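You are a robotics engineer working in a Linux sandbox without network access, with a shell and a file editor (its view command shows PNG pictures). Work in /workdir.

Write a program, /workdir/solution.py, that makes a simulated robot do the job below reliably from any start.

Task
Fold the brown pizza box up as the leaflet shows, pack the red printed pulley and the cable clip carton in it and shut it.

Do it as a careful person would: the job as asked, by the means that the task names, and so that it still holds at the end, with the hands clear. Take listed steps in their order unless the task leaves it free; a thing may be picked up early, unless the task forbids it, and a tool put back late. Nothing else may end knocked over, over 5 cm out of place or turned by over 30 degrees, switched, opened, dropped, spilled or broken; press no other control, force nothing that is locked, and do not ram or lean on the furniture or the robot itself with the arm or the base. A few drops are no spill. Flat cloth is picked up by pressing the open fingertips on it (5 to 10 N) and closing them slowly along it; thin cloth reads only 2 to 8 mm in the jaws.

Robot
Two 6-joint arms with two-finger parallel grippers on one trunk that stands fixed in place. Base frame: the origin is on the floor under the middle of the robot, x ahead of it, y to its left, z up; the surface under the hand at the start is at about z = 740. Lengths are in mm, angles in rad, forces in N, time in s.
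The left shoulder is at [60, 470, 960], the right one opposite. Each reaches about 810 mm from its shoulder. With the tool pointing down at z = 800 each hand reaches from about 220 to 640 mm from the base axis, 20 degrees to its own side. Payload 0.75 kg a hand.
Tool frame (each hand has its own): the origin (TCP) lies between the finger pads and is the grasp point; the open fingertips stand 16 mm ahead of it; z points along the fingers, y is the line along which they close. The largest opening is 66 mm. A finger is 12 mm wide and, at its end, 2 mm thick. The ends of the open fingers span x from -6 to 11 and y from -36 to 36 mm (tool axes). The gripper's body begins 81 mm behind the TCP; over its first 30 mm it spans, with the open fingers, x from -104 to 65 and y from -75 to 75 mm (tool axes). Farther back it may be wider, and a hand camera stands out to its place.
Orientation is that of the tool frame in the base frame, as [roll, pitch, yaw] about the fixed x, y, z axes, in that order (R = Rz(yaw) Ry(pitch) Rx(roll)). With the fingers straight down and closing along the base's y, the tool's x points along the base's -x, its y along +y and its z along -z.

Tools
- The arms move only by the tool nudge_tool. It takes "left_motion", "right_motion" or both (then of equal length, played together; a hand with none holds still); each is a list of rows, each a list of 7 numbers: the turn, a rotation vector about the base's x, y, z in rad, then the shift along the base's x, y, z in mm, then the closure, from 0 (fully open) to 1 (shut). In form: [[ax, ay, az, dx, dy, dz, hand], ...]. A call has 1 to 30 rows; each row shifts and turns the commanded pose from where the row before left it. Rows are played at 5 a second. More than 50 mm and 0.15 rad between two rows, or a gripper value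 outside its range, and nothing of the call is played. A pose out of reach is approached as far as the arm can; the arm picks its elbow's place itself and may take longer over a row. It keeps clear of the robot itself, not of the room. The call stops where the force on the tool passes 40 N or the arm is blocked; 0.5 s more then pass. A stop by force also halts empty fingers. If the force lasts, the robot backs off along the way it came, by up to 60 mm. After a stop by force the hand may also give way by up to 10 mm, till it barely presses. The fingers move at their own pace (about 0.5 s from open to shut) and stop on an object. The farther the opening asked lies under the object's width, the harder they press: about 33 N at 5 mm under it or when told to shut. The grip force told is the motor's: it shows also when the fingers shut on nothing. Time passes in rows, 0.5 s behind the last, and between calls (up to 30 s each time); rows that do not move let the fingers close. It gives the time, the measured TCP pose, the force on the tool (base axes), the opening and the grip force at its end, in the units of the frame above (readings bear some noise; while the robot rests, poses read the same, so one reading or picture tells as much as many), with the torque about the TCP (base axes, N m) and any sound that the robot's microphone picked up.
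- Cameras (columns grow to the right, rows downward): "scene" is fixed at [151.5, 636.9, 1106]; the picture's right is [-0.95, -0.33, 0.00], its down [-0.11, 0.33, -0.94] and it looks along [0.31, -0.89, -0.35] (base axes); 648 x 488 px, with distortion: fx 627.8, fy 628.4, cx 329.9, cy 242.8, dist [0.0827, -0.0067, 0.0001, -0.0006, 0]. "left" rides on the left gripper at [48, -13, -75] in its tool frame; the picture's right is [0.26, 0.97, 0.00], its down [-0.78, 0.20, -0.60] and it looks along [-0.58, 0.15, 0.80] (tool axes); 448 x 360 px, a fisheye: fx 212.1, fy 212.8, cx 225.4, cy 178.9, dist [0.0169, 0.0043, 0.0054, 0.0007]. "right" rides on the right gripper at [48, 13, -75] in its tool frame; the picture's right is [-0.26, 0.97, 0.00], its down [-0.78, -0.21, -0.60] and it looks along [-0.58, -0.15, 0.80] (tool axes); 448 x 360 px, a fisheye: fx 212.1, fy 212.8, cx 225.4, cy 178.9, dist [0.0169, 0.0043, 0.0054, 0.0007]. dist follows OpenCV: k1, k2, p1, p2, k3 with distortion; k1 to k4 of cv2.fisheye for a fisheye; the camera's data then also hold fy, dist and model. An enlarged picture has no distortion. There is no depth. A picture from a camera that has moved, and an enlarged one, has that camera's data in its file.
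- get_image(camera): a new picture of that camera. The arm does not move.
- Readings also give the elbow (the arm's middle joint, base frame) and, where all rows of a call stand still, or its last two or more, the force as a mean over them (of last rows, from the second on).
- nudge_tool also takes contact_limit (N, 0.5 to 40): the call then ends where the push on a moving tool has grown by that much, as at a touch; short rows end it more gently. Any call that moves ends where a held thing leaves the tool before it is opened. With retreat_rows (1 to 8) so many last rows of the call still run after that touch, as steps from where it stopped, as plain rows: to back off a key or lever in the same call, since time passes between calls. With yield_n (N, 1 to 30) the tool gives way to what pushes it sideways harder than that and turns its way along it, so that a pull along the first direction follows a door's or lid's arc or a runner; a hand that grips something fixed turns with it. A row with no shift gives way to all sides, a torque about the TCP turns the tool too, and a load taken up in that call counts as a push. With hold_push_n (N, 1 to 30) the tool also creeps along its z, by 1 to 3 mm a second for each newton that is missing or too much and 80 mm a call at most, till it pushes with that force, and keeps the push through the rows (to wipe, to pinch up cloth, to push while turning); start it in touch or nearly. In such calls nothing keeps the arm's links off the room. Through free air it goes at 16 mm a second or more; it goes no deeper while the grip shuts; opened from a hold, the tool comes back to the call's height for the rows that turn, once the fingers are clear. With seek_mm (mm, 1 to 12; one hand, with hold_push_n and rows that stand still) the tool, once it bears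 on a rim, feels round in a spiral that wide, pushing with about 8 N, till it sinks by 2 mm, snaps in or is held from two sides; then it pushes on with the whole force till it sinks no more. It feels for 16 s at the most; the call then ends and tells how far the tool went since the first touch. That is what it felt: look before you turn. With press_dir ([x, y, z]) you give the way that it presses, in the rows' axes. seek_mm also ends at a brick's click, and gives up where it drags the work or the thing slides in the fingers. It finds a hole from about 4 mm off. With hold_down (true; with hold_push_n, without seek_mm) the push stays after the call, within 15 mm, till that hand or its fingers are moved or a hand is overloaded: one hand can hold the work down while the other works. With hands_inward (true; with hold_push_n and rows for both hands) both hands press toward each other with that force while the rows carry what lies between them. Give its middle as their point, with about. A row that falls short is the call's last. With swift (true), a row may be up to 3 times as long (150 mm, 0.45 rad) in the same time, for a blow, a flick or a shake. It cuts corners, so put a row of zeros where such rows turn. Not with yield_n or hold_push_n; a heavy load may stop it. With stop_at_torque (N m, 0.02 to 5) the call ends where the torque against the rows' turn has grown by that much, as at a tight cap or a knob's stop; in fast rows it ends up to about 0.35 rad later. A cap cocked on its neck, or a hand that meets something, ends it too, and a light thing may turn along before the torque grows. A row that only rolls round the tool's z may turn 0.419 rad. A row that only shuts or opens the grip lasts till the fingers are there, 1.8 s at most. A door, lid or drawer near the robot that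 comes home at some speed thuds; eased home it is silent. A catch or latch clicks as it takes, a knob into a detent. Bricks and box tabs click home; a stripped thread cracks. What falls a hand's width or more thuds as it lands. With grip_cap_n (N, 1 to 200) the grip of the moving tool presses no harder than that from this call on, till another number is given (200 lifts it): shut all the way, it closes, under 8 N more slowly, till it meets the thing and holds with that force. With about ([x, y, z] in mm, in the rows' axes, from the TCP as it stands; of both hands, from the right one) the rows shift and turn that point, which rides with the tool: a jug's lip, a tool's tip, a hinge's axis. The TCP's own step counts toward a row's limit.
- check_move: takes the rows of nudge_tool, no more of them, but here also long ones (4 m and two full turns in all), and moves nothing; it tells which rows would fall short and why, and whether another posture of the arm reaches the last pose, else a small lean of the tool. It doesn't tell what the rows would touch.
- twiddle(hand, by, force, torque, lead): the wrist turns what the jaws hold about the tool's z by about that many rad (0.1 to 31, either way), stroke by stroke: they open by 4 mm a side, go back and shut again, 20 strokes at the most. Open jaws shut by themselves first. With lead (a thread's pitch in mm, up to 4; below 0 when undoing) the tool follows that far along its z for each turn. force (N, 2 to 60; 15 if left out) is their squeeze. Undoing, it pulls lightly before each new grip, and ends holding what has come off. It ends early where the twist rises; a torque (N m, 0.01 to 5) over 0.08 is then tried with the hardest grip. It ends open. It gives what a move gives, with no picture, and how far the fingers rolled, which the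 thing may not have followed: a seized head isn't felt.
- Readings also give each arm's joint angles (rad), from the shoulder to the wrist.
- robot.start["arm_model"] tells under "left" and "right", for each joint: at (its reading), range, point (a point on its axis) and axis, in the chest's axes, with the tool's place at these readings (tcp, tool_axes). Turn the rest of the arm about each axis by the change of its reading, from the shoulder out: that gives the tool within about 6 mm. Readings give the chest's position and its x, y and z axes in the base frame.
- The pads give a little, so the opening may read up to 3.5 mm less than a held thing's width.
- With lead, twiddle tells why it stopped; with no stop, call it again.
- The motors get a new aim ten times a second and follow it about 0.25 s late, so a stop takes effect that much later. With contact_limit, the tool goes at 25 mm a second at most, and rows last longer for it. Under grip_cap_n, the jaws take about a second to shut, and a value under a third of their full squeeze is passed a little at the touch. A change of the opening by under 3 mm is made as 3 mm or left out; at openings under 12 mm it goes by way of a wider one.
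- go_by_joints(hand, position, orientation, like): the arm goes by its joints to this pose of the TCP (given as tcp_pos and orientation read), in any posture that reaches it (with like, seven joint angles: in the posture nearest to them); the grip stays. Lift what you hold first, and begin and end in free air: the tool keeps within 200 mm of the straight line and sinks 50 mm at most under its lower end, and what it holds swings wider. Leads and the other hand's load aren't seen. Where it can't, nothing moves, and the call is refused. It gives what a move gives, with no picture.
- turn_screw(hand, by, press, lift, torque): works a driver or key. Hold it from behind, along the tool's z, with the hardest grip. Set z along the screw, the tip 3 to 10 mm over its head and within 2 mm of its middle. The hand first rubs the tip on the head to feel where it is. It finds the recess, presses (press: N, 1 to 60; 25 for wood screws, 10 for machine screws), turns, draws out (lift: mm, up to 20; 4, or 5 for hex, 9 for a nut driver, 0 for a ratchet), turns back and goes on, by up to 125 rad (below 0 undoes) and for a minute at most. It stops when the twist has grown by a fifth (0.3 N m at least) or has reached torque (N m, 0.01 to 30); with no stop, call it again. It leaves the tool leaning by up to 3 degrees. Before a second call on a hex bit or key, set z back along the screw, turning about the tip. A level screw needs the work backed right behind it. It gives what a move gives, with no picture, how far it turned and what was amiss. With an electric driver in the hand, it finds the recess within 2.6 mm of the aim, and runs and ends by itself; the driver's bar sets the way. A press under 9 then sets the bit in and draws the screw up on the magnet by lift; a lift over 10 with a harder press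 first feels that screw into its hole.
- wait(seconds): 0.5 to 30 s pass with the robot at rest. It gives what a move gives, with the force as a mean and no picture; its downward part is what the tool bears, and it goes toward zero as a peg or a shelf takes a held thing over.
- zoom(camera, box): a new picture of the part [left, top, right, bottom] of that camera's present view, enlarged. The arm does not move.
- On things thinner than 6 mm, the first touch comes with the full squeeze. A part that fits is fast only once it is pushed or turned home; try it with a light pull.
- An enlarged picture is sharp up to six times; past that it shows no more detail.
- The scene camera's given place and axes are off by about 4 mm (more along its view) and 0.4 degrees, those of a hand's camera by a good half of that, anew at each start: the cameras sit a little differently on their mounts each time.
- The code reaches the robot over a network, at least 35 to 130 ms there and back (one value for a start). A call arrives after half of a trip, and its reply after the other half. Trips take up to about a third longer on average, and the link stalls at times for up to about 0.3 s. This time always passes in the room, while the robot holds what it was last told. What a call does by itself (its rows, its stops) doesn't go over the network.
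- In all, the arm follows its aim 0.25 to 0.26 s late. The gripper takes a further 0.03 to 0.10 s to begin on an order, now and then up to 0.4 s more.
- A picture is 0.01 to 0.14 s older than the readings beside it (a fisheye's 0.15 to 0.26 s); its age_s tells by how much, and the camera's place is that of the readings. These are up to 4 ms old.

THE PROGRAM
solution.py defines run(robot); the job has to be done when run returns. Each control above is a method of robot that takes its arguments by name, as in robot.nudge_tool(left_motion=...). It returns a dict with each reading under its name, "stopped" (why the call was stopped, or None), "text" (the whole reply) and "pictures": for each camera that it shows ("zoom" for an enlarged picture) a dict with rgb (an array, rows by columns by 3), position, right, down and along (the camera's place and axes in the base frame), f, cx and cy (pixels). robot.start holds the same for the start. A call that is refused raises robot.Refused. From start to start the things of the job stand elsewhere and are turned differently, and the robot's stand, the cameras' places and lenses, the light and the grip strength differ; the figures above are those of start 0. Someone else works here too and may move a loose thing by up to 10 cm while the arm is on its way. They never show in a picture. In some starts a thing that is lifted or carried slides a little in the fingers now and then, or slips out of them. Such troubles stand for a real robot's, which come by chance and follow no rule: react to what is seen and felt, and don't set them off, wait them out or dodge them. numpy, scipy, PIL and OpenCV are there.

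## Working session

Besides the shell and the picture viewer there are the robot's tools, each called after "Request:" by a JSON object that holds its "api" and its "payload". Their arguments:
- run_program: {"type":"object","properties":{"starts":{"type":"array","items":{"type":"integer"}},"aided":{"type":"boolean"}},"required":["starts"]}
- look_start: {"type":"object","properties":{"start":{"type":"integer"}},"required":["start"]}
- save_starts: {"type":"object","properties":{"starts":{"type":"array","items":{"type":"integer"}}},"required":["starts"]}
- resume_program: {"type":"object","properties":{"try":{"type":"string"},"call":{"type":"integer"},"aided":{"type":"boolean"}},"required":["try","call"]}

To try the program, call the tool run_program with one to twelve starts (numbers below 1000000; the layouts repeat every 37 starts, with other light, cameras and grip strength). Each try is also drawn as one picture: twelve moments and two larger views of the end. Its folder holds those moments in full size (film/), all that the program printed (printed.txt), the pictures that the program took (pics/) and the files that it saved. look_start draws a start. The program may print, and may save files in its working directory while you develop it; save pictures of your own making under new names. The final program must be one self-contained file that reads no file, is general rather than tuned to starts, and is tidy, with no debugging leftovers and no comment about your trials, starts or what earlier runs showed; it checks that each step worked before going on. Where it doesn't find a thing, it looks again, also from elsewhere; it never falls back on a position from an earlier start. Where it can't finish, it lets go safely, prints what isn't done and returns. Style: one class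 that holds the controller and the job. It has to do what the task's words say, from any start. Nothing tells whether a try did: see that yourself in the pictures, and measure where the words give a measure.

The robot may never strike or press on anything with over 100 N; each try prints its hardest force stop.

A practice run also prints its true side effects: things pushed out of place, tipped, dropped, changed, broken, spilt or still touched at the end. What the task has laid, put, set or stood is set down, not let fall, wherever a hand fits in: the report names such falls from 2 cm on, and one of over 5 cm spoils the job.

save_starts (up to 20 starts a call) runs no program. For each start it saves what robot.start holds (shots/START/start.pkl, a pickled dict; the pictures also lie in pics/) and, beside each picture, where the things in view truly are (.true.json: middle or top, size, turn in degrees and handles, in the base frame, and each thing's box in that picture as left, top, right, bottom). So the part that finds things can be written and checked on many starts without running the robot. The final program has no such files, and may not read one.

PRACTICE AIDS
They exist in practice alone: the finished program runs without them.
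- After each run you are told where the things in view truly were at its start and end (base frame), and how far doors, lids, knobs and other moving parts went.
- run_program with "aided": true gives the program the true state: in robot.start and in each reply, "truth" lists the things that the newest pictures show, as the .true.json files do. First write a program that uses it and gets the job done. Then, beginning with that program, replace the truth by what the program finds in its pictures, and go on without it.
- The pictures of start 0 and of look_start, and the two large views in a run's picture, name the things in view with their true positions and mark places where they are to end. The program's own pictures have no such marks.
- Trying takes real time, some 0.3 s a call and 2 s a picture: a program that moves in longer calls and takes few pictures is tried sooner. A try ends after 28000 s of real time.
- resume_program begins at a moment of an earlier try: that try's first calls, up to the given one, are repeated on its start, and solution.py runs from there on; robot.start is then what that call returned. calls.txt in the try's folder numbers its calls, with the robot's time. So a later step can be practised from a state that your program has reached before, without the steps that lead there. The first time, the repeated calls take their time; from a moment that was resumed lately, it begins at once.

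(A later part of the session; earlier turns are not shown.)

```bash
cd /workdir/dev; cat p4_job.py; cat harness.py; cat mk.py
```

```text
    # ------------------------------------------------------------------ folding

    def hold(self, hand, point, rotation):
        """Press the card onto the table with a shut hand."""
        self.move({hand: [self.aim((*point, z), rotation) for z in (75, 14)]}, free=True)
        self.touch_down(hand, CARD, 16)
        self.bearing = -16 * EZ
        for force in (HOLD + 6, HOLD):
            self.bearing = self.bearing + self.box_frame()[:3, :3].T @ self.force(hand) - force * EZ
            self.move({hand: [self.shifted(hand, push=self.bearing)] * 4})

    def let_go(self, hand):
        self.move({hand: [self.shifted(hand), self.shifted(hand, (0, 0, 75))]})

    def leaning(self, hand, places, yaw=-90, least=10):
        """An attitude in the base frame that leans toward the shoulder as far as it takes to reach these places."""
        ways = self.arms[hand].points[0][:2] - np.array(places)[:, :2]
        way = ways[np.linalg.norm(ways, axis=1).argmax()]
        lean = max(least, np.degrees(np.arcsin(np.clip((np.linalg.norm(way) - 550) / 216, 0, 0.62))))
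        way = unit(way) if lean > least else unit(way * (0, 1))
        return turn(np.cross(EZ, (*way, 0)), lean) @ attitude(yaw)

    def drag(self, target, spots):
        """Slide the box to x, y and yaw under both hands, which bear on these spots of it."""
        world, start = frame(position=TABLE * EZ), self.state[:3].copy()
        distance = np.linalg.norm((target - start) * (1, 1, 3))
        stages = [self.box_frame(place) for place in np.linspace(start, target, int(distance / 12) + 2)]
        paths = {hand: np.array([carry(stage, (*spot, 0)) - TABLE * EZ for stage in stages]) for hand, spot in spots.items()}
        rotations = {hand: self.leaning(hand, path, least=15) for hand, path in paths.items()}
        self.move({hand: [self.aim(path[0] + z * EZ, rotations[hand], base=world) for z in (90, 16)]
                   for hand, path in paths.items()}, free=True)
        tracks = {}
        for hand, path in paths.items():
            self.touch_down(hand, CARD, 7)
            offset = self.arms[hand].goal[:3, 3] - self.aim(path[0], rotations[hand], base=world).pose[:3, 3]
            pull = 2.5 * (path[-1] - path[0]) / max(np.linalg.norm(path[-1] - path[0]), 10)
            tracks[hand] = [self.aim(point + offset, rotations[hand], push=pull - 7 * EZ, base=world) for point in path[1:]]
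            tracks[hand] += [self.aim(path[-1] + offset + z * EZ, rotations[hand], push=-down * EZ, base=world)
                             for z, down in ((0, 5), (0, 5), (6, 0), (40, 0))]
        self.move(tracks)
        self.state[:3] = target
        self.loosen(slice(0, 3), [8, 8, 3])

    def hook(self, panel, hand, level, rotation):
        """The geometry of catching a panel's free edge with one open finger."""
        _, crease, axis, outline = PANELS[panel]
        out = np.cross(EZ, axis)
        root = np.array([*crease, 0]) * np.abs(out) + level * np.abs(axis)
        finger = np.sign(rotation[:, 1] @ out)

        def at(reach, z, inward=0.0, down=0.0, stride=45.0, width=SPAN):
            return self.aim(root + reach * out + z * EZ, rotation, width, finger, stride, -inward * out - down * EZ)

        def brace(force):
            return self.shifted(OTHER[hand], push=force * out + self.bearing)

        return at, brace, (np.array(outline) @ out[:2]).max() - root @ out, finger

    def crack(self, panel, hand, level, rotation):
        """Shove a flat panel's edge and raise it till its crease gives, so that it stays a little off the table."""
        at, brace, length, finger = self.hook(panel, hand, level, rotation)
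        self.move({hand: [at(length + 8, 75), at(length + 8, 14)]}, free=True)
        self.loosen(slice(0, 3), [2, 2, 0.7])
        self.fit_box(self.picture(hand))
        self.move({hand: [at(length + 5, 8)]}, free=True)
        ground = self.touch_down(hand, 0, 9, finger)
        shares = (0.2, 0.4, 0.7, 1)
        self.move({hand: [at(length, ground, SHOVE * share, 9) for share in shares],
                   OTHER[hand]: [brace(0.7 * SHOVE * (share - 0.2)) for share in shares]})
        start, goal, height = self.tip(hand, finger), 0.0, 0.0
        for step in range(7):
            goal += np.clip(0.6 * (0.39 * length - height), 2.5, 8) if step else 0.36 * length
            self.move({hand: [at(np.sqrt(length ** 2 - height ** 2) - 2, ground + goal, SHOVE, 0, 2.5)]})
            tip = self.tip(hand, finger)
            height = tip[2] - start[2]
            if height > 0.33 * length or np.linalg.norm((tip - start)[:2]) > 12:
                break
        peak = np.arcsin(np.clip(height / length, 0, 0.9))
        easing = ((0.2, 0.9), (0.4, 0.7), (0.6, 0.5), (0.8, 0.3), (0.9, 0.1))
        self.move({hand: [at(length * np.cos(peak * (1 - back)), ground + length * np.sin(peak * (1 - back)), share * SHOVE)
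                          for back, share in easing] + [at(length + 7, ground + 4)],
                   OTHER[hand]: [brace(0.56 * SHOVE * share) for _, share in easing] + [brace(0)]})
        self.expect({panel: 4}, 3)

    def bend(self, panel, hand, level, rotation, peak, dwell=0):
        """Reach under a panel's raised edge with one open finger and bend it over to the peak angle."""
        at, brace, length, finger = self.hook(panel, hand, level, rotation)
        first = np.radians(self.angle(panel))
        edge, ground = length * np.cos(first), max(length * np.sin(first) - 10, 0)
        self.move({hand: [at(edge + 7, max(ground, 8))]}, free=True)
        ground = self.touch_down(hand, 0, 4, finger) if ground < 4 else ground
        reserve = length * np.sin(first) - ground
        self.move({hand: [at(edge, ground, force, 2) for force in (3, 6)]})
        angles = np.linspace(first, np.radians(70), 14)
        forces = np.interp(angles - first, np.radians([0, 15, 35, 55]), [8, 13, 11, 6])
        self.move({hand: [at(length * np.cos(a) - 1, length * np.sin(a) - reserve, force) for a, force in zip(angles, forces)],
                   OTHER[hand]: [brace(0.5 * force) for force in forces]})
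        radius = length - 10
        angles = np.radians(np.linspace(75, peak, 8))
        self.move({hand: [at(radius * np.cos(a) + 1.3 * np.sin(a), 1.3 + radius * np.sin(a) - 1.3 * np.cos(a),
                             5 * np.sin(a), -5 * np.cos(a), width=30) for a in angles],
                   OTHER[hand]: [brace(0)]})
        self.dwell(dwell)
        self.move({hand: [at(0, length, width=30), at(10, length + 30, width=30)]})
        self.expect({panel: 0.6 * peak - 8}, 8)

    def behind(self, panel, point, angle, rotation, depth, force=0.0, width=0.0, finger=0, **others):
        """A waypoint at which a finger (0: both, shut), reaching this deep behind a panel, holds it at an angle."""
        pose = self.folded(**{panel: angle}, **others)[panel]
        normal = pose[:3, 2]
        corners = [(x, side * y, -back) for back in (0, depth) for x in (-5 - 0.385 * back, 5 + 0.21 * back)
                   for y in (0.083 * back, 1.2 + 0.46 * back) for side in ([finger] if finger else (-1, 1))]
        standoff = (corners @ rotation.T @ normal).max()
        return self.aim(carry(pose, (*point, -standoff)), rotation, width, finger, push=force * normal)

    def sweep_ear(self, ear, hand, rotation, peak, dwell=4):
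        """Push a standing ear inward about its crease, low down so that its wall stays upright."""
        point = np.sign(PANELS[ear][3][0]) * (93, 128)
        finger = np.sign(rotation[0, 1] * point[0])

        def at(angle, force=0.0, width=30):
            return self.behind(ear, point, angle, rotation, 30, force, width, finger)

        start = at(self.angle(ear) - 26, width=48)
        self.move({hand: [raised(start, 60), raised(start, 12)]}, free=True)
        self.move({hand: [at(angle, 1) for angle in np.linspace(self.angle(ear) - 10, peak, 14)]})
        self.dwell(dwell)
        self.move({hand: [at(peak - 30), at(peak - 60), raised(at(peak - 65), 60)]})
        self.expect({ear: 0.56 * peak}, 8)

    def dwell(self, seconds):
        """Keep a fold held, so that the card sets."""
        for start in range(0, seconds, 30):
            self.reading = self.robot.wait(seconds=min(30, seconds - start))

    def grip_wall(self, hand, level, rotation):
        """Take the near wall between the fingers from above."""
        self.move({hand: [self.aim((-88, level, z), rotation, SPAN) for z in (85, 50)]}, free=True)
        self.move({hand: [self.aim((-88, level, 22), rotation, SPAN)]}, free=True)
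        self.move({hand: [self.aim((x, level, 22), rotation, width) for x, width in ((-86, 40), (-83, 20), (-81.5, 0), (-81.5, 0))]})

    def on_inner(self, x, angles, rotation, width, side, force, reach=178, stride=45.0):
        """A waypoint at which one fingertip bears on the back of the inner wall."""
        pose = self.folded(front=angles[0], rim=angles[1], inner=angles[2])["inner"]
        return self.aim(carry(pose, (x, reach, 0)), rotation, width, side * np.sign(rotation[1, 1]), stride, force * pose[:3, 2])

    def raise_front(self, place):
        grip, lean, x = attitude(-90, 0, -25), attitude(0, 0, 33), -44
        finger = np.sign(lean[1, 1])
        self.move({"right": [self.aim((-81.5, 0, 50), grip, stride=8),
                             self.aim((-81.5, 0, 50), grip, stride=12, base=self.box_frame(place))]})
        self.state[:3] = place
        self.move({"right": [self.aim((-81.5, 0, 50), grip)],
                   "left": [self.aim((x, 205, z), lean, 44, finger) for z in (90, 16)]}, free=True)
        self.move({"left": [self.aim((x, 202, 8), lean, 44, finger)]}, free=True)
        ground = self.touch_down("left", 0, 3, finger)
        self.move({"left": [self.aim((x, 180, ground + 1), lean, 44, finger, 5)]})
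        self.move({"right": [self.aim((-81.5, 0, 22), grip, stride=5)] + [self.aim((-81.5, 0, 22), grip, push=-15 * EZ)] * 2})
        track = []
        for front in range(10, 91, 3):
            give = np.interp(front, [0, 20, 45], [0, 20, 12])
            pose = self.folded(front=front, rim=0.6 * give, inner=0.45 * give)["inner"]
            slope = np.radians(max(52, front + 1.05 * give))
            tip = carry(pose, (x, 192, 0)) - np.interp(front, [10, 40], [18, 14]) * np.array([0, np.cos(slope), np.sin(slope)])
            push = np.interp(front, [10, 20, 60], [2.5, 4.5, 3]) * (turn(EX, front + 10) @ EZ)
            track.append(self.aim(tip + ground * EZ, lean, 44, finger, push=push))
        self.move({"left": track})

    def slide_box(self, place):
        """Take the box by its front wall and slide it to x, y and yaw."""
        grip = attitude(0, 0, 0)
        self.move({"left": [self.aim((0, 83, z), grip, 40) for z in (100, 62)]}, free=True)
        self.move({"left": [self.aim((0, 83, 24), grip, 40)] * 3 + [self.aim((0, 83, 24), grip)] * 2})
        there = self.box_frame(place)
        self.move({"left": [self.aim((0, 83, 27), grip), self.aim((0, 83, 27), grip, stride=20, base=there),
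                            self.aim((0, 83, 23), grip, base=there)]})
        self.state[:3] = place
        self.loosen(slice(0, 3), [5, 5, 3])
        self.move({"left": [self.aim((0, 83, 23), grip, 30)] * 2 + [self.aim((0, 83, 75), grip, 30)]})

    def on_lid(self, back, lid, point, rotation, width=0.0, side=0, force=0.0, along=0.0, off=0.0):
        """A waypoint at which a fingertip bears on the lid's outside, at X and a distance from its crease."""
        pose = self.folded(back=back, lid=lid)["lid"]
        return self.aim(carry(pose, (point[0], -135.7 - point[1], -off)), rotation, width, side * np.sign(rotation[1, 1]),
                        push=pose[:3, :3] @ (0, along, force))

    def against(self, panel, point, rotation, width=0.0, side=0, force=0.0, off=0.0, stride=45.0, **angles):
        """A waypoint at which a fingertip (the one toward side * Y) bears on a panel's outside at these crease angles."""
        pose = self.folded(**angles)[panel]
        return self.aim(carry(pose, (*point, -off)), rotation, width, side * np.sign(rotation[1, 1]), stride, force * pose[:3, 2])

    def raise_back(self):
        """Lift the lid by its flap, pulling it taut so that the back wall's crease gives, then push the wall upright."""
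        def on_flap(back, lid, flap, width=0.0, pull=0.0, depth=26):
            poses = self.folded(back=back, lid=lid, flap=flap)
            return self.aim(carry(poses["flap"], (0, -339 + depth, CARD / 2)), attitude(0, 0, back + lid + flap - 90), width,
                            push=poses["lid"][:3, :3] @ (0, -pull, 0.25 * pull))

        flap = self.angle("flap") + 5
        self.move({"right": [on_flap(0, 0, flap, 30, depth=depth) for depth in (-40, -8)]}, free=True)
        self.move({"right": [on_flap(0, 0, flap, 30)] * 3 + [on_flap(0, 0, flap)] * 2})
        lifts = np.arange(2, 52, 4)
        self.move({"right": [on_flap(lift - lid, lid, flap - lift / 3, pull=pull) for lift, lid, pull
                             in zip(lifts, np.interp(lifts, [0, 25, 50], [0, 10, 5]), np.interp(lifts, [0, 14, 38, 50], [0, 9, 9, 3]))]})
        self.dwell(3)

        def under(back, lid, force=0.0, reach=145):
            return self.against("lid", (0, -135.7 - reach), attitude(0, 0, -45 - back / 9), SPAN, -1, force, back=back, lid=lid)

        self.move({"right": [on_flap(back, 1, flap - back / 3) for back in (36, 26, 16)] + [on_flap(16, 1, flap - 12, SPAN)] * 3
                   + [under(4, 0)]})
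        self.move({"right": [under(back, 8, 2) for back in range(6, 91, 12)] + [under(90, lid, 3) for lid in (16, 24, 32)]})
        self.dwell(8)
        self.move({"right": [under(back, lid) for back, lid in ((90, 15), (75, 12), (60, 12), (45, 10))]
                   + [under(45, 10, reach=175), under(45, 5, reach=225)]})
        self.expect({"back": 45, "lid": 13}, 5)

    def astride(self, lid, flap, force=0.0, off=0.0, back=89):
        """A waypoint with one fingertip on the lid and the other on its flap, which it pushes in."""
        poses = self.folded(back=back, lid=lid, flap=flap)
        top, front = carry(poses["lid"], (0, -278, 0)), carry(poses["flap"], (0, -327, -off))
        _, ahead, up = front - top
        return self.aim((top + front) / 2, attitude(0, 0, np.degrees(np.arctan2(-up, ahead))), np.hypot(ahead, up),
                        push=poses["lid"][:3, :3] @ (0, force, 1))

import pickle, time, base64, traceback, zlib
np.set_printoptions(precision=1,suppress=True,linewidth=200)
SHORT={'right side':'nS','left side':'fS','right front ear':'nFE','left front ear':'fFE','right back ear':'nBE','left back ear':'fBE','front wall':'FW','wall top':'WT','inner wall':'IW','back wall':'BW','lid':'LID','right lid wing':'nW','left lid wing':'fW','lid flap':'FL'}
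class Watchdog(BaseException): pass
class Proxy:
    def __init__(s,robot,calls,limit,simlimit):
        s._r=robot; s.start=robot.start; s.Refused=robot.Refused; s.n=calls; s.n0=calls; s.limit=limit; s.simlimit=simlimit; s.t0=robot.start.get('t',0); s.t=s.t0
        s.out=open('log.txt','w'); s.truth={}; s.pics=[]; s.note(robot.start); s.job=None; s.states={}; s.raw=[]
    def note(s,r):
        s.fresh=set()
        for t in r.get('truth') or []: s.truth[t['name']]=t; s.fresh.add(t['name'])
    def tr(s):
        b=s.truth.get('brown pizza box')
        if not b: return ''
        return 'box[%d %d %d] %.0f%s '%(*b['centre'],(b['yaw'])%360-180,' t%s'%b['tilt'] if b.get('tilt') else '')+' '.join('%s=%.1f'%(v,s.truth['brown pizza box '+k]['now']) for k,v in SHORT.items() if 'brown pizza box '+k in s.fresh and abs(s.truth['brown pizza box '+k]['now'])>0.45)
    def log(s,*a):
        print(*a,file=s.out); s.out.flush()
    def __getattr__(s,name):
        def call(**kw):
            s.n+=1
            if s.n-s.n0>s.limit or s.t-s.t0>s.simlimit: raise Watchdog('limit')
            j=s.job
            r=getattr(s._r,name)(**kw); s.note(r); s.t=r.get('t',s.t)
            if name in('get_image','zoom') and j is not None:
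                s.pics.append(dict(n=s.n,cam=kw['camera'],pic=list(r['pictures'].values())[0],truth=r.get('truth'),state=s.dump()))
                s.log('#%d pic %s'%(s.n,kw['camera']),s.tr())
            elif 't' in r and j is not None:
                old=j.reading; j.reading=r
                s.raw.append((s.n,{k:v for k,v in r.items() if k!='pictures'},{h:a.command.copy() for h,a in j.arms.items()}))
                ex=[l for l in r['text'].split('\n') if not l.startswith(('t:','left_','right_','chest','left joints','right joints','stops so far'))]
                s.log('#%d %.0fs'%(s.n,s.t),*['%s tip%s lag%s F%s w%.0f'%(h[0].upper(),j.tip(h),j.lag(h),j.box_frame()[:3,:3].T@j.force(h),r[h+'_gripper_width']) for h in HANDS if h+'_motion' in kw or name=='wait'],s.tr(),*[('!! '+e[:200]) for e in ex])
                j.reading=old
            return r
        return call
    def dump(s):
        d={k:v for k,v in vars(s.job).items() if k!='robot' and not callable(v)}
        d['reading']={k:v for k,v in d['reading'].items() if k not in('pictures','truth')}
        return zlib.compress(pickle.dumps(d))
    def mark(s,name):
        s.states[name]=(s.n,s.dump()); s.log('== mark',name,'call',s.n); pickle.dump(s.states,open('states.pkl','wb'))
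def run(robot):
    P=Proxy(robot,RESUME[0] if RESUME else 0,CALL_LIMIT,SIM_LIMIT)
    if RESUME:
        j=Job.__new__(Job); vars(j).update(pickle.loads(zlib.decompress(base64.b64decode(RESUME[1])))); j.robot=P
    else: j=Job(P)
    P.job=j
    try: experiment(j,P)
    except BaseException as e:
        P.log(traceback.format_exc()[-900:]); print('EXC',repr(e)[:200])
    pickle.dump(P.pics,open('pics.pkl','wb')); pickle.dump(P.raw,open('raw.pkl','wb'))
import os,re
START=int(re.search(r'start(\d+)',os.getcwd()).group(1)) if re.search(r'start(\d+)',os.getcwd()) else 0
def look(j,P,h,reach=12):
    v=j.picture(h); sh=j.fit_box(v,reach)
    P.log('  fit',h,round(sh,2),j.state[:3],' '.join('%s=%.0f'%(k,j.angle(k)) for k in CREASE if abs(j.angle(k))>1),'dq',(j.joint_offsets(h)*1000).round())
    return sh
def ang(P,n): return P.truth['brown pizza box '+{v:k for k,v in SHORT.items()}[n]]['now']

NAMES={'nS':'near wall','fS':'far wall','nFE':'near front ear','fFE':'far front ear','nBE':'near back ear','fBE':'far back ear','FW':'front','WT':'rim','IW':'inner','BW':'back','LID':'lid','nW':'near wing','fW':'far wing','FL':'flap'}
def opening(j,P):
    for h in HANDS: j.fit_fingers(j.prepared(h,j.reading['pictures'][h]))
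    W=frame(position=(0,0,TABLE))
    j.move({'left':[j.aim((380,170,230),attitude(-90,0,5),66,base=W)],'right':[j.aim((380,-150,230),attitude(0,0,-15),66,base=W)]},free=True)
    j.find_blank(j.picture('left')); look(j,P,'right',28)
def cheat(j,P,h,sig=(3,3,1)):
    v=j.picture(h)
    j.expect({n:ang(P,k) for k,n in NAMES.items() if 'brown pizza box '+{v:k for k,v in SHORT.items()}[k] in P.truth},1.5); j.loosen(slice(0,3),sig)
    sh=j.fit_box(v,12); P.log('  fit',h,round(sh,2),j.state[:3])

def align(j,P,target):
    for k in range(3):
        err=j.state[:3]-target
        if np.abs(err/(8,12,4)).max()<1: break
        spots={}
        for h,Y in (('left',100),('right',-130)):
            x=carry(j.box_frame(),(0,Y,0))[0]; spots[h]=(np.clip(350-x,-55,55),Y)
        j.drag(np.array(target,float),spots)
        j.move({'left':[j.aim((0,90,140),attitude(-90,0,10),66)],'right':[j.aim((0,-130,140),attitude(-90,0,-20),66)]},free=True)
        look(j,P,'left',28); look(j,P,'right')
#!/usr/bin/env python3
# usage: mk.py experiment.py [run_folder mark]
import sys,pickle,base64,os
d='/workdir/dev/'
parts=['p1_head.py','p2_motion.py','p3_vision.py' if os.path.exists(d+'p3_vision.py') else 'p3_stub.py']+(['p4_job.py'] if os.path.exists(d+'p4_job.py') else [])
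src=''.join(open(d+p).read() for p in parts)
res=None
if len(sys.argv)>2:
    import glob
    f=glob.glob('/workdir/runs/'+sys.argv[2]+'*/states.pkl')[0]
    n,b=pickle.load(open(f,'rb'))[sys.argv[3]]; res=(n,base64.b64encode(b).decode()); print('resume',f.split('/')[-2],'call',n)
src+='\nRESUME=%r\nCALL_LIMIT=400\nSIM_LIMIT=700\n'%(res,)+open(d+'harness.py').read()+open(d+sys.argv[1]).read()
compile(src,'s','exec'); open('/workdir/solution.py','w').write(src)
```

```bash
cd /workdir/dev; for f in e18 e19 e20 e21 e22 e23 e24 e25 e26 e27; do echo "#### $f"; cat $f.py; done; cat ../lk ../lj ../lp; cat ld.py col.py t6.py
```

```text
#### e18
CALL_LIMIT=200; SIM_LIMIT=460
def experiment(j,P):
    B=attitude(-90,0,-37)
    for name,sg,R,dw in (('far wall',1,attitude(-85,5,30),60),('near wall',-1,attitude(-95,-5,15),15)):
        j.hold('right',(-15*sg,46),B)
        j.crack(name,'left',52,R)
        cheat(j,P,'left')
        j.bend(name,'left',52,R,140 if sg>0 else 134,dw)
        if sg>0: j.let_go('right')
    j.move({'left':[j.aim((0,70,130),attitude(-90,0,15),66)]},free=True)
    cheat(j,P,'left')
    P.mark('walls')
    for ear in ('near front ear','far front ear'):
        j.sweep_ear(ear,'left',attitude(-90,0,22),145)
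    j.let_go('right')
    j.move({'left':[j.aim((0,70,130),attitude(-90,0,15),66)],'right':[j.aim((0,-120,110),attitude(-90,0,-25),66)]},free=True)
    cheat(j,P,'left')
    P.mark('ears')
    j.hold('left',(0,10),attitude(-90,0,30))
    cheat(j,P,'right')
    for ear in ('near back ear','far back ear'):
        j.sweep_ear(ear,'right',attitude(-90,0,-25),145)
    j.let_go('left')
    j.move({'left':[j.aim((0,130,130),attitude(0,0,15),66)],'right':[j.aim((0,-40,110),attitude(-90,0,-30),66)]},free=True)
    cheat(j,P,'left'); cheat(j,P,'right')
    P.mark('ears4')
#### e19
CALL_LIMIT=200; SIM_LIMIT=460
def experiment(j,P):
    j.let_go('right')
    j.move({'right':[j.aim((0,-120,110),attitude(-90,0,-25),66)]},free=True)
    j.hold('left',(0,10),attitude(-90,0,30))
    cheat(j,P,'right')
    for ear in ('near back ear','far back ear'):
        j.sweep_ear(ear,'right',attitude(-90,0,-25),135)
    j.let_go('left')
    j.move({'left':[j.aim((0,130,130),attitude(-90,0,20),66)],'right':[j.aim((-40,-20,110),attitude(-90,0,-25),66)]},free=True)
    cheat(j,P,'right')
    G=attitude(-90,0,-25)
    j.grip_wall('right',0,G)
    j.move({'right':[j.aim((-81.5,0,22),G,push=-15*EZ)]*2})
    j.expect({'near wall':90},2)
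    cheat(j,P,'left')
    for ear in ('near front ear','far front ear'):
        j.sweep_ear(ear,'left',attitude(-90,0,27),135)
    j.move({'left':[j.aim((0,130,130),attitude(0,0,25),66)]},free=True)
    cheat(j,P,'left')
    P.mark('ears4')
#### e20
CALL_LIMIT=200; SIM_LIMIT=460
def experiment(j,P):
    hand='left'
    j.raise_front((395,0,-9))
    cheat(j,P,'left')
    P.mark('front')
    R=attitude(0,0,33)
    for wt,iw,f in ((25,10,7),(40,10,6),(55,8,5),(70,8,4),(85,8,3)):
        j.move({hand:[j.on_inner(-44,(90,wt,iw),R,24,1,f,stride=4)]})
    j.dwell(3)
    P.mark('rim')
    j.move({hand:[j.on_inner(-44,a,R,24,1,0) for a in ((90,70,0),(80,50,0),(60,40,0),(45,35,0))]+[j.aim((-44,150,110),R,24,1)]})
    j.move({hand:[j.aim((0,150,110),attitude(0,0,20),60,-1)]},free=True)
    cheat(j,P,'left')
    P.mark('rimrest')
    fw,wt=j.angle('front'),j.angle('rim')
    j.move({hand:[j.on_inner(0,(fw-8,wt-5,0),attitude(0,0,20),60,-1,0,176)]},free=True)
    for s in (0.3,0.6,0.8,1):
        j.move({hand:[j.on_inner(0,(fw+(90-fw)*s,wt+(88-wt)*s,5*s),attitude(0,0,20-17*s),60,-1,4*s,176,stride=6)]})
    P.mark('flat')
    R=attitude(0,0,0)
    for iw,f in ((15,7),(25,8),(40,6),(55,5),(70,5),(82,5)):
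        y=carry(j.folded(front=90,rim=92,inner=iw)['inner'],(0,176,0))[1]
        j.move({hand:[j.on_inner(0,(90,92,iw),R,min(60,91-y),-1,f,176,stride=4)]})
    j.move({hand:[j.aim((0,83.2,18),R,0)]*3})
    P.mark('pinched')
#### e21
CALL_LIMIT=200; SIM_LIMIT=460
def experiment(j,P):
    hand='left'; R=attitude(0,0,0)
    j.move({hand:[j.aim((0,83.2,18),R,0)]*3},grip_cap_n=8)
    j.move({hand:[j.aim((0,83.2,12),R,0,stride=2,push=(0,0,-6))]})
    j.move({hand:[j.aim((0,83.2,9),R,0,stride=2,push=(0,0,-10))]})
    j.dwell(6)
    P.mark('pressed')
    j.move({hand:[j.aim((0,83.2,12),R,14)]*2},grip_cap_n=200)
    j.move({hand:[j.aim((0,83.2,12),R,30)]*2})
    j.move({hand:[j.aim((0,83.2,70),R,30)]})
    j.picture('left')
#### e22
CALL_LIMIT=200; SIM_LIMIT=460
def experiment(j,P):
    j.expect({'front':90,'rim':85,'inner':95,'near wall':89,'far wall':89,'near front ear':90,'far front ear':90},2)
    G=attitude(-90,0,-25)
    j.move({'right':[j.aim((-81.5,0,22),G),j.aim((-81.5,0,22),G,30),j.aim((-81.5,0,22),G,30),j.aim((-81.5,0,90),G,30),j.aim((0,-150,130),G,66)]})
    j.move({'left':[j.aim((0,83,62),attitude(-90,0,0))]},free=True)
    j.touch_down('left',52,14); j.dwell(5); j.let_go('left')
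    j.slide_box((380,150,0))
    j.move({'left':[j.aim((0,40,140),attitude(-90,0,25),66)],'right':[j.aim((0,-260,130),attitude(-90,0,-20),66)]},free=True)
    cheat(j,P,'left'); cheat(j,P,'right')
    P.mark('moved')
    B=attitude(-90,0,30)
    for name,sg,R in (('far wing',1,attitude(-95,5,-28)),('near wing',-1,attitude(-85,-5,-22))):
        j.hold('left',(-15*sg,-215),B)
        j.crack(name,'right',-222,R)
        cheat(j,P,'right')
        j.bend(name,'right',-222,R,165,8)
        if sg>0: j.let_go('left')
    P.mark('wings')
    R=attitude(-5,-20,-5)
    j.move({'right':[j.aim((0,-320,110),attitude(-45,-10,-15),66)]},free=True)
    j.crack('flap','right',15,R)
    cheat(j,P,'right')
    j.bend('flap','right',15,R,112)
    j.let_go('left')
    cheat(j,P,'right')
    P.mark('flap')
#### e23
CALL_LIMIT=200; SIM_LIMIT=460
def experiment(j,P):
    B=attitude(-90,0,30)
    for name,sg,R in (('far wing',1,attitude(-95,5,-28)),('near wing',-1,attitude(-85,-5,-22))):
        j.hold('left',(-15*sg,-205),B)
        j.crack(name,'right',-243,R)
        cheat(j,P,'right')
        j.bend(name,'right',-243,R,165,8)
        if sg>0: j.let_go('left')
        P.mark(name)
    P.mark('wings')
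    R=attitude(-5,-20,-5)
    j.move({'right':[j.aim((0,-320,110),attitude(-45,-10,-15),66)]},free=True)
    j.crack('flap','right',15,R)
    cheat(j,P,'right')
    j.bend('flap','right',15,R,112)
    j.let_go('left')
    cheat(j,P,'right')
    P.mark('flap')
#### e24
CALL_LIMIT=200; SIM_LIMIT=460
def experiment(j,P):
    R=attitude(0,0,-45)
    j.move({'right':[j.aim((0,-350,70),attitude(0,-10,-20),66,-1),j.aim((0,-250,120),attitude(-90,0,-35),66,-1)],'left':[j.aim((0,-100,130),attitude(-45,0,25)),j.aim((0,25,110),attitude(0,0,27))]},free=True)
    j.hold('left',(0,25),attitude(0,0,27))
    cheat(j,P,'right')
    for ear in ('near back ear','far back ear'):
        j.sweep_ear(ear,'right',attitude(-90,0,-35),155,8)
    j.move({'right':[j.aim((0,-250,130),attitude(-45,0,-35),66,-1),j.aim((0,-345,90),R,66,-1),j.aim((0,-345,40),R,66,-1)]},free=True)
    P.mark('ears')
    cheat(j,P,'right')
    F=j.angle('flap')
    j.move({'right':[j.against('flap',(0,-314),R,66,-1,off=4)]},free=True)
    P.mark('scoop')
    for seg in (((0,0,10,3),(2,1,15,4),(5,3,18,5),(9,5,18,5),(13,7,18,5)),((18,10,18,5),(24,11,18,5),(31,9,15,4),(38,7,12,4),(44,7,12,4))):
        j.move({'right':[j.against('flap',(0,-314),R,66,-1,f,back=b,lid=l,flap=F+d) for b,l,d,f in seg]})
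        j.picture('right')
    j.move({'right':[j.against('flap',(0,-314),R,66,-1,0,back=b,lid=0,flap=F,off=o) for b,o in ((38,0),(28,0),(18,3),(10,10))]+[j.against('lid',(0,-284),R,66,-1,back=8,lid=0)]})
    j.picture('right')
    for seg in (((15,0,1),(22,2,1),(32,4,2),(40,6,2)),((50,6,2),(60,6,2),(70,6,2),(80,6,2),(90,6,2)),((90,14,3),(90,22,3),(90,30,3))):
        j.move({'right':[j.against('lid',(0,-281),attitude(0,0,-45-b/9),66,-1,f,back=b,lid=l) for b,l,f in seg]})
        j.picture('right')
    j.dwell(8)
    P.mark('backup')
    j.move({'right':[j.on_lid(b,l,(0,145),attitude(0,0,-55),66,-1) for b,l in ((90,15),(80,5),(65,5),(50,0))]+[j.on_lid(45,0,(0,215),attitude(0,0,-55),66,-1)]})
    j.let_go('left')
    cheat(j,P,'right'); cheat(j,P,'left')
    P.mark('back')
#### e25
CALL_LIMIT=200; SIM_LIMIT=460
def experiment(j,P):
    j.move({'right':[j.aim((0,-340,100),attitude(0,0,-33),30)]},free=True)
    cheat(j,P,'right')
    j.raise_back()
    j.let_go('left')
    look(j,P,'right'); look(j,P,'left')
    P.mark('back')
#### e26
CALL_LIMIT=200; SIM_LIMIT=460
def experiment(j,P):
    j.move({'right':[j.aim((0,-380,200),attitude(0,0,-40),66)]},free=True)
    j.slide_box((380,60,0))
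    j.move({'left':[j.aim((0,90,130),attitude(0,0,25),66)]},free=True)
    cheat(j,P,'left'); cheat(j,P,'right')
    P.mark('ready')
    L=attitude(0,0,50)
    j.move({'left':[j.aim((0,80,90),L),j.aim((0,80,62),L)]},free=True)
    j.touch_down('left',52,12)
    def on(b,l,f=0,al=0,off=0,s=135):
        return j.on_lid(b,l,(0,s),attitude(0,0,np.interp(b+l,[60,150],[-60,-40])),0,0,f,al,off)
    b,l=j.angle('back'),j.angle('lid')
    j.move({'right':[on(b-8,l,s=200),on(b-8,l)]},free=True)
    for seg in (((55,18),(65,22),(75,26),(85,30),(90,35)),((90,42),(90,48)),((90,54),(90,60))):
        j.move({'right':[on(b,l,2,-1) for b,l in seg]}); j.picture('left')
    P.mark('pushed')
    F=j.angle('flap')
    def fl(l,f,force=0,off=0,b=88):
        return j.against('flap',(0,-321),L,0,0,force,off,back=b,lid=l,flap=f)
    j.move({'left':[j.shifted('left'),j.aim((0,120,70),L),j.aim((0,125,150),L),fl(62,F,off=12)]},free=True)
    j.picture('left')
    j.move({'left':[fl(64,F+8,2)]}); j.picture('left')
    R=attitude(0,0,-45)
    j.move({'right':[on(90,60,off=15),j.aim((0,-100,100),R),j.aim((0,-108,44),R)]},free=True); j.picture('left')
    j.move({'right':[j.aim((0,-88,44),R,stride=6,push=(0,2,0))]}); j.picture('left')
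    P.mark('backstop')
    for l,f,force in ((66,70,3),(68,85,5),(69,100,7),(71,108,8),(76,108,8),(80,106,8)):
        j.move({'left':[fl(l,f,force)],'right':[j.shifted('right',push=(0,2+force,0))]}); j.picture('left')
    P.mark('tucked')
    j.move({'left':[fl(80,95,2),fl(80,95,0,12),j.aim((0,90,110),attitude(0,0,35)),j.aim((0,62,100),attitude(0,0,20))],'right':[j.shifted('right',push=(0,2,0))]},free=False); j.picture('left')
    j.move({'left':[j.aim((0,62,54),attitude(0,0,20),stride=8,push=(0,0,-5))]}); j.picture('left')
    j.move({'left':[j.aim((0,62,51.7),attitude(0,0,20),stride=8,push=(0,0,-8))]}); j.picture('left')
    P.mark('shut')
    j.dwell(8)
    j.move({'left':[j.aim((0,62,60),attitude(0,0,20),stride=8),j.aim((0,90,150),attitude(0,0,20),66)],'right':[j.aim((0,-110,50),R),j.aim((0,-140,150),R,66)]})
    j.picture('left'); j.dwell(10); j.picture('left'); j.picture('right')
#### e27
CALL_LIMIT=200; SIM_LIMIT=460
def experiment(j,P):
    L=attitude(0,0,50)
    j.move({'left':[j.aim((0,80,90),L),j.aim((0,80,62),L)]},free=True)
    j.touch_down('left',52,12)
    def on(b,l,f=0,al=0,off=0,s=80):
        return j.on_lid(b,l,(0,s),attitude(0,0,-60),0,0,f,al,off)
    b,l=j.angle('back'),j.angle('lid')
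    j.move({'right':[on(b,l,s=190,off=60),on(b,l,s=110,off=40),on(b,l,off=10)]},free=True)
    j.move({'right':[on(b,l,2,-1) for b,l in ((55,18),(65,22),(75,26),(85,30),(90,35))]},free=True)
    j.move({'right':[on(b,l,2,-1) for b,l in ((90,42),(90,50),(90,56))]},free=True)
    j.picture('left')
    P.mark('pushed')
    F=j.angle('flap')
    j.move({'left':[j.shifted('left'),j.aim((0,125,70),L),j.aim((0,130,170),attitude(0,0,25),44),raised(j.astride(57,F,off=3),20)]},free=True)
    j.picture('left')
    j.move({'left':[j.astride(l,F,off=3) for l in (57,60,64,66)]},free=True); j.picture('left')
    R=attitude(0,0,-45)
    j.move({'right':[on(90,56,off=15),j.aim((0,-100,90),attitude(0,0,-55)),j.aim((0,-108,46),R)]},free=True); j.picture('left')
    j.move({'right':[j.aim((0,-88,46),R,stride=6,push=(0,1,0))]}); j.picture('left')
    P.mark('backstop')
    for l,f,force in ((67,65,2),(68,80,4),(69,95,6),(71,108,7),(76,108,7),(79.5,106,7)):
        j.move({'left':[j.astride(l,f,force)],'right':[j.shifted('right',push=(0,1+force,0))]}); j.picture('left')
    P.mark('tucked')
    top=carry(j.folded(back=89,lid=80)['lid'],(0,-278,0))
    j.move({'left':[j.aim(top,attitude(0,0,a),30,-1) for a in (40,20,0)],'right':[j.shifted('right',push=(0,2,0))]}); j.picture('left')
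    j.move({'left':[j.aim((0,54,56),attitude(0,0,0),30,-1,stride=5,push=(0,0,-5))]}); j.picture('left')
    j.move({'left':[j.aim((0,54,51.7),attitude(0,0,0),30,-1,stride=5,push=(0,0,-10))]}); j.picture('left')
    P.mark('shut')
    j.dwell(10)
    j.move({'left':[j.shifted('left'),j.shifted('left',(0,0,8),stride=4),j.aim((0,90,150),attitude(0,0,20),30)]}); j.picture('left')
    j.move({'right':[j.aim((0,-110,50),R),j.aim((0,-140,150),R)]})
    j.picture('left'); j.dwell(10); j.picture('left'); j.picture('right')
#!/bin/bash
# key lines of all logs of a run: lk run [pattern]
for f in /workdir/runs/${1}*; do echo ${f##*/}; sed 's/\. / /g; s/  */ /g; s/\[ /[/g; s/ \]/]/g; s/\.0\([],]\)/\1/g' $f/log.txt | grep -E "${2:-pic|!!|mark|Error|Trouble}" | cut -c1-${W:-170}; done; date +%T
#!/bin/bash
# log of a run without the tray's creases: lj run [pattern]
W=400 /workdir/lk $1 "${2:-.}" | sed -E 's/ (nS|fS|nFE|fFE|FW|WT|IW)=[-0-9.]+//g; s/box\[([0-9]* -?[0-9]*) 74[12]\]/b[\1]/' | cut -c1-${WW:-200}
#!/bin/bash
WW=230 /workdir/lj $1 | awk '/pic/{print; next} {sub(/ b(ox)?\[[^!]*/,""); print}'
import pickle,zlib,glob,numpy as np
src=''.join(open('/workdir/dev/'+p).read() for p in ['p1_head.py','p2_motion.py','p3_vision.py']+(['p4_job.py'] if glob.glob('/workdir/dev/p4_job.py') else []))
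exec(src)
np.set_printoptions(precision=2,suppress=True,linewidth=200)
def load(run,mark):
    n,b=pickle.load(open(glob.glob('/workdir/runs/'+run+'*/states.pkl')[0],'rb'))[mark]
    j=Job.__new__(Job); vars(j).update(pickle.loads(zlib.decompress(b))); return j
def pics(run):
    out=[]
    for p in pickle.load(open(glob.glob('/workdir/runs/'+run+'*/pics.pkl')[0],'rb')):
        j=Job.__new__(Job); vars(j).update(pickle.loads(zlib.decompress(p['state']))); p['job']=j; out.append(p)
    return out
from ld import *
from scipy.spatial import cKDTree
def boxpts(lo,hi,s=6):
    g=np.stack(np.meshgrid(*[np.linspace(a,b,max(2,int((b-a)/s)+1)) for a,b in zip(lo,hi)],indexing='ij'),-1).reshape(-1,3)
    return g[((g==lo)|(g==hi)).any(1)]
def hand_parts(hand,w):
    f=[]
    for s in(-1,1):
        for b in np.arange(0,94,2.):
            x0=-1-.385*min(b,68); x1=9+.21*min(b,52)+(.6*(min(b,66)-52) if b>52 else 0); y0=w/2+.083*min(b,50); y1=w/2+1.2+.46*min(b,50)
            for x in np.linspace(x0,x1,5): f+=[(x,s*y0,16-b),(x,s*y1,16-b)]
            for x in (x0,x1): f+=[(x,s*(y0+y1)/2,16-b)]
    cy=-13 if hand=='left' else 13
    body=[(36*np.cos(a),36*np.sin(a),z) for a in np.arange(0,6.28,.2) for z in np.arange(-235,-100,6.)]
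    return dict(finger=np.array(f),rail=boxpts((-32,-75,-102),(30,75,-77)),cam=boxpts((34,cy-14,-95),(65,cy+14,-66)),bracket=boxpts((-110,-25,-152),(-30,25,-103)),body=np.array(body))
def placed(j,hand,wp):
    q,J,miss=j.inverse(hand,wp.pose,wp.__dict__.get('q',seed(j,hand,wp.pose)))
    parts={k:carry(wp.pose,v) for k,v in hand_parts(hand,wp.width).items()}
    arm=j.arms[hand]; pose=np.eye(4); pts=[]
    for axis,point,a in zip(arm.axes,arm.points,q-arm.home):
        pts.append(carry(pose,point)); R=spin(axis*a); pose=pose@frame(R,point-R@point)
    e,wr=pts[2],carry(wp.pose,(0,0,-200)); d=unit(wr-e); u=unit(np.cross(d,EZ)); v=np.cross(d,u)
    parts['forearm']=np.array([e+(wr-e)*t+38*(u*np.cos(a)+v*np.sin(a)) for t in np.linspace(0,1,40) for a in np.arange(0,6.28,.3)])
    return parts,q,miss
def seed(j,hand,pose):
    arm=j.arms[hand]; q=arm.home.copy(); start=j.forward(hand,q)[0]; way=twist_between(start,pose)
    for s in np.linspace(.1,1,10): q=j.inverse(hand,nudged(start,way*s),q)[0]
    return q
def gap(A,B):
    best=(1e9,)
    for ka,a in A.items():
        t=cKDTree(a)
        for kb,b in B.items():
            d=t.query(b)[0].min()
            if d<best[0]: best=(round(d),ka,kb)
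    return best
def card(j,**ang):
    out={}
    for n,p in j.folded(**{k.replace('_',' '):v for k,v in ang.items()}).items():
        o=np.array(PANELS[n][3],np.float32); g=np.stack(np.meshgrid(np.arange(o[:,0].min(),o[:,0].max()+.1,3),np.arange(o[:,1].min(),o[:,1].max()+.1,3)),-1).reshape(-1,2)
        g=np.array([q for q in g if cv2.pointPolygonTest(o,(float(q[0]),float(q[1])),False)>=0]+list(np.concatenate([np.linspace(a,b,40) for a,b in zip(o,np.roll(o,-1,0))])))
        out[n]=carry(j.box_frame()@p,np.c_[g,np.full(len(g),1.3)])
    return out
def fresh(x=395,y=40,th=0):
    class R: start=pickle.load(open('/workdir/shots/2/start.pkl','rb'))
    j=Job(R); j.state[:3]=x,y,th; return j
def report(j,L=None,R=None,tag='',**ang):
    P={};s=tag
    for h,wp in(('left',L),('right',R)):
        if wp is None: continue
        P[h],q,miss=placed(j,h,wp); lim=j.arms[h].limits
        reach=np.linalg.norm(carry(wp.pose,(0,0,-200))-(60,470*(1 if h=='left' else -1),960))
        low={k:v for k,v in P[h].items() if k!='finger'}
        s+=' | %s q%s%s reach %.0f minx %.0f z %.0f'%(h[0],q.round(1),' LIM' if ((q<lim[:,0])|(q>lim[:,1])).any() else '',reach,min(v[:,0].min() for v in low.values()),min(v[:,2].min() for v in low.values())-TABLE)+(' MISS%.0f'%miss if miss>1 else '')
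        if ang: s+=' card%s'%(gap(low,card(j,**ang)),)
    if len(P)==2: s+=' | hands %s'%(gap(P['left'],P['right']),)
    print(s.replace("'",""))
from col import *
j=fresh(378,60,0)
tray=dict(front=90,rim=85,inner=95,near_wall=89,far_wall=89,near_front_ear=90,far_front_ear=90,near_back_ear=93,far_back_ear=93,near_wing=102,far_wing=102,flap=52)
j.expect({k.replace('_',' '):v for k,v in tray.items()},1)
for s,lean,l in ((110,-47,54),(80,-55,58),(80,-60,58),(70,-58,58)):
    R=j.on_lid(90,l,(0,s),attitude(0,0,lean))
    for up in (20,0):
        report(j,raised(j.astride(l,52,off=3),up),R,str((s,lean,l,up)))
    report(j,j.astride(66,52,off=3),R,'down')
for b,l in ((36,17),(44,17),(60,20)):
    report(j,None,j.on_lid(b,l,(0,80),attitude(0,0,-62)),'start',**tray,back=max(b,44),lid=l)
report(j,j.astride(79,106),j.aim((0,-88,46),attitude(0,0,-45)),'tuck')
report(j,j.aim((0,54,52),attitude(0,0,0),30,-1),j.aim((0,-88,46),attitude(0,0,-45)),'press')
```

```bash
cd /workdir; ./lj 054 | cut -c1-260; ls runs | tail -5; ls runs/054*; ls runs/054*/pics | tail
```

```text
054_start10
#267 515s L tip[-0.1 80 61.1] lag[-0.1 -0 -0.9] F[0.1 0.4 1.6] w0 b[374 62] -1 nBE=93.6 fBE=93.0 BW=42.5 LID=16.7 fW=102.3 FL=51.2
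#268 516s L tip[0.6 79.9 52.5] lag[0.6 -0 0.4] F[-2.8 1.6 7.7] w0 b[374 62] -1 nBE=93.6 fBE=93.0 BW=42.5 LID=16.7 fW=102.3 FL=51.2
#269 517s L tip[0.6 80 52.4] lag[-0.1 0.1 -0.1] F[3.7 -3.6 6.5] w0 b[374 62] -1 nBE=93.6 fBE=93.0 BW=42.5 LID=16.7 fW=102.3 FL=51.2
#270 519s R tip[-4.7 -169.8 99.2] lag[-4.6 3.3 1.4] F[-3.5 -1.6 1.5] w0 b[374 62] -1 nBE=93.6 fBE=93.0 BW=42.5 LID=16.7 nW=102.4 fW=102.3 FL=51.2
#271 521s R tip[-3.3 -38.6 115.2] lag[-3.3 3.2 -1.5] F[-2.7 -4.5 2.2] w0 box[374 62 743] -1 t1 nBE=93.6 fBE=93.0 BW=90.6 LID=38.3 nW=102.4 fW=102.3 FL=51.2
#272 522s R tip[-1.7 -19.3 93.2] lag[-1.7 1.7 -2.9] F[-4.5 -3.7 3.1] w0 box[375 62 743] 0 t1 nBE=93.6 fBE=93.0 BW=90.6 LID=60.6 nW=102.4 fW=102.3 FL=51.2
#273 pic left box[375 62 743] 0 t1 nBE=93.6 fBE=93.0 BW=90.6 LID=60.7 nW=102.4 fW=102.3 FL=51.2
== mark pushed call 273
#274 525s L tip[-1.2 53.1 151.6] lag[-1.1 0.2 -2.5] F[-3.3 3.2 -0.2] w47 b[375 66] 0 nBE=93.5 fBE=93.0 BW=90.6 LID=58.9 nW=102.4 fW=102.2 FL=51.2
#275 pic left b[375 66] 0 nBE=93.5 BW=90.6 LID=58.9 nW=102.4 FL=51.2
#276 527s L tip[2 65.9 109.2] lag[2 1.5 -2] F[4.6 -4.5 -0.3] w47 b[375 66] 0 nBE=93.5 BW=90.6 LID=65.1 nW=102.4 FL=51.5
#277 pic left b[375 66] 0 nBE=93.5 BW=90.6 LID=65.2 nW=102.4 FL=51.5
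#278 529s R tip[4 -110.2 47.5] lag[3.8 -2.2 1.5] F[-2.8 -2.8 1.4] w0 b[375 66] 0 nBE=93.5 BW=90.6 LID=65.2 nW=102.4 FL=51.6
#279 pic left b[375 66] 0 nBE=93.5 BW=90.6 LID=65.2 nW=102.4 FL=51.6
#280 530s R tip[-0 -87.7 45.2] lag[-0.1 0.3 -0.8] F[-3.3 -2.7 1.8] w0 b[375 66] 0 nBE=93.5 BW=90.6 LID=65.1 nW=102.4 FL=51.6
#281 pic left b[375 66] 0 nBE=93.5 BW=90.6 LID=65.1 nW=102.4 FL=51.6
== mark backstop call 281
#282 531s L tip[-0.9 63 105.1] lag[-0.9 -0 0.8] F[5.4 -1.6 -1.1] w44 R tip[-0.4 -87.2 44.4] lag[-0.4 0.9 -1.6] F[-3.1 -3.7 0.9] w0 b[374 64] 0 nBE=93.5 BW=90.6 LID=66.7 nW=102.4 FL=67.4
#283 pic left b[374 64] 0 nBE=93.5 BW=90.6 LID=66.7 nW=102.4 FL=68.1
#284 532s L tip[-2.8 59.4 99.2] lag[-2.8 -1.7 0.1] F[5.3 0.2 -1.1] w40 R tip[-0.8 -86.5 45] lag[-0.8 1.6 -1] F[-2.3 -5.8 1.4] w0 b[373 65] 1 nBE=93.5 BW=90.5 LID=67.7 nW=102.4 FL=93.1
#285 pic left b[372 65] 1 nBE=93.5 BW=90.5 LID=67.7 nW=102.4 FL=93.1
#286 534s L tip[-4.8 55.2 95.4] lag[-4.7 -3.5 0.6] F[0.6 3.4 2.9] w36 R tip[-1.4 -85.4 45.2] lag[-1.3 2.7 -0.8] F[-3.1 -7 2.2] w0 b[371 66] 1 nBE=93.5 BW=90.6 LID=69.3 nW=102.4 FL=119.3
#287 pic left b[371 66] 1 nBE=93.5 BW=90.6 LID=69.3 nW=102.4 FL=120.2
#288 535s L tip[-9.6 50.1 89.7] lag[-9.3 -6.8 0.6] F[0.3 2.8 2.9] w32 R tip[-6.3 -81 45.7] lag[-6.1 7 -0.3] F[-1.7 -6 1.7] w0 b[367 70] 1 nBE=93.4 BW=90.5 LID=66.7 nW=102.4 FL=135.4
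#289 pic left b[367 70] 1 nBE=93.4 BW=90.5 LID=66.6 nW=102.4 fW=102.2 FL=135.6
#290 536s L tip[-10.6 50.9 78.7] lag[-10.3 -8.9 2.3] F[0.9 2.4 2.2] w32 R tip[-7 -80.4 45.9] lag[-6.8 7.6 -0.1] F[-1.8 -6.5 1.7] w0 b[367 71] 0 nBE=93.4 BW=90.6 LID=71.1 nW=102.4 fW=102.2 FL=138.3
#291 pic left b[367 71] 0 nBE=93.4 BW=90.6 LID=71.1 nW=102.4 fW=102.2 FL=138.4
#292 536s L tip[-11.2 51.6 70.5] lag[-10.9 -10 3.1] F[0.5 2.5 2.8] w32 R tip[-7.4 -79.9 45.9] lag[-7.2 8.1 -0.1] F[-1.7 -4.8 1.6] w0 b[366 71] 0 nBE=93.4 BW=90.6 LID=74.6 nW=102.4 fW=102.2 FL=139.1
#293 pic left b[366 71] 0 nBE=93.4 BW=90.6 LID=74.6 nW=102.4 fW=102.2 FL=139.1
== mark tucked call 293
#294 539s L tip[0.3 54.8 94.9] lag[0.1 -11.5 16.1] F[-3.2 3.3 12.9] w38 R tip[-1.1 -84.5 45.3] lag[-1 3.5 -0.7] F[-0.9 -1.1 1.8] w0 box[376 77 747] 0 t4 nBE=89.2 BW=85.7 LID=77.0 nW=102.3 fW=102.2 FL=
#295 pic left box[376 77 747] 0 t4 nBE=89.2 BW=85.7 LID=77.0 nW=102.3 FL=131.3
#296 541s L tip[-1.1 72.2 53.4] lag[-1.1 3.1 -2.6] F[-0.1 1.1 2.7] w30 b[375 72] -1 nBE=90.0 BW=89.8 LID=90.3 nW=101.4 FL=89.8 !! stopped in row 5 (left hand): the held thing left the tool; the comman
Traceback (most recent call last):
 File "solution.py", line 794, in run
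 try: experiment(j,P)
 ~~~~~~~~~~^^^^^
 File "solution.py", line 853, in experiment
 j.move({'left':[j.aim((0,54,56),attitude(0,0,0),30,-1,stride=5,push=(0,0,-5))]}); j.picture('left')
 ~~~~~~^^^^^^^^^^^^^^^^^^^^^^^^^^^^^^^^^^^^^^^^^^^^^^^^^^^^^^^^^^^^^^^^^^^^^^^^^^
 File "solution.py", line 279, in move
 raise Trouble(self.reading["stopped"] or "a hand fell short of its way")
<run_path>.Trouble: stopped in row 5 (left hand): the held thing left the tool; the commanded pose is now the measured one
09:03:03
050_start10
051_start10
052_start10
053_start10
054_start10
calls.txt
film
film.png
log.txt
pics
pics.pkl
printed.txt
raw.pkl
solution.py
states.pkl
341_left.json
341_left.png
343_left.json
343_left.png
345_left.json
345_left.png
347_left.json
347_left.png
349_left.json
349_left.png
```

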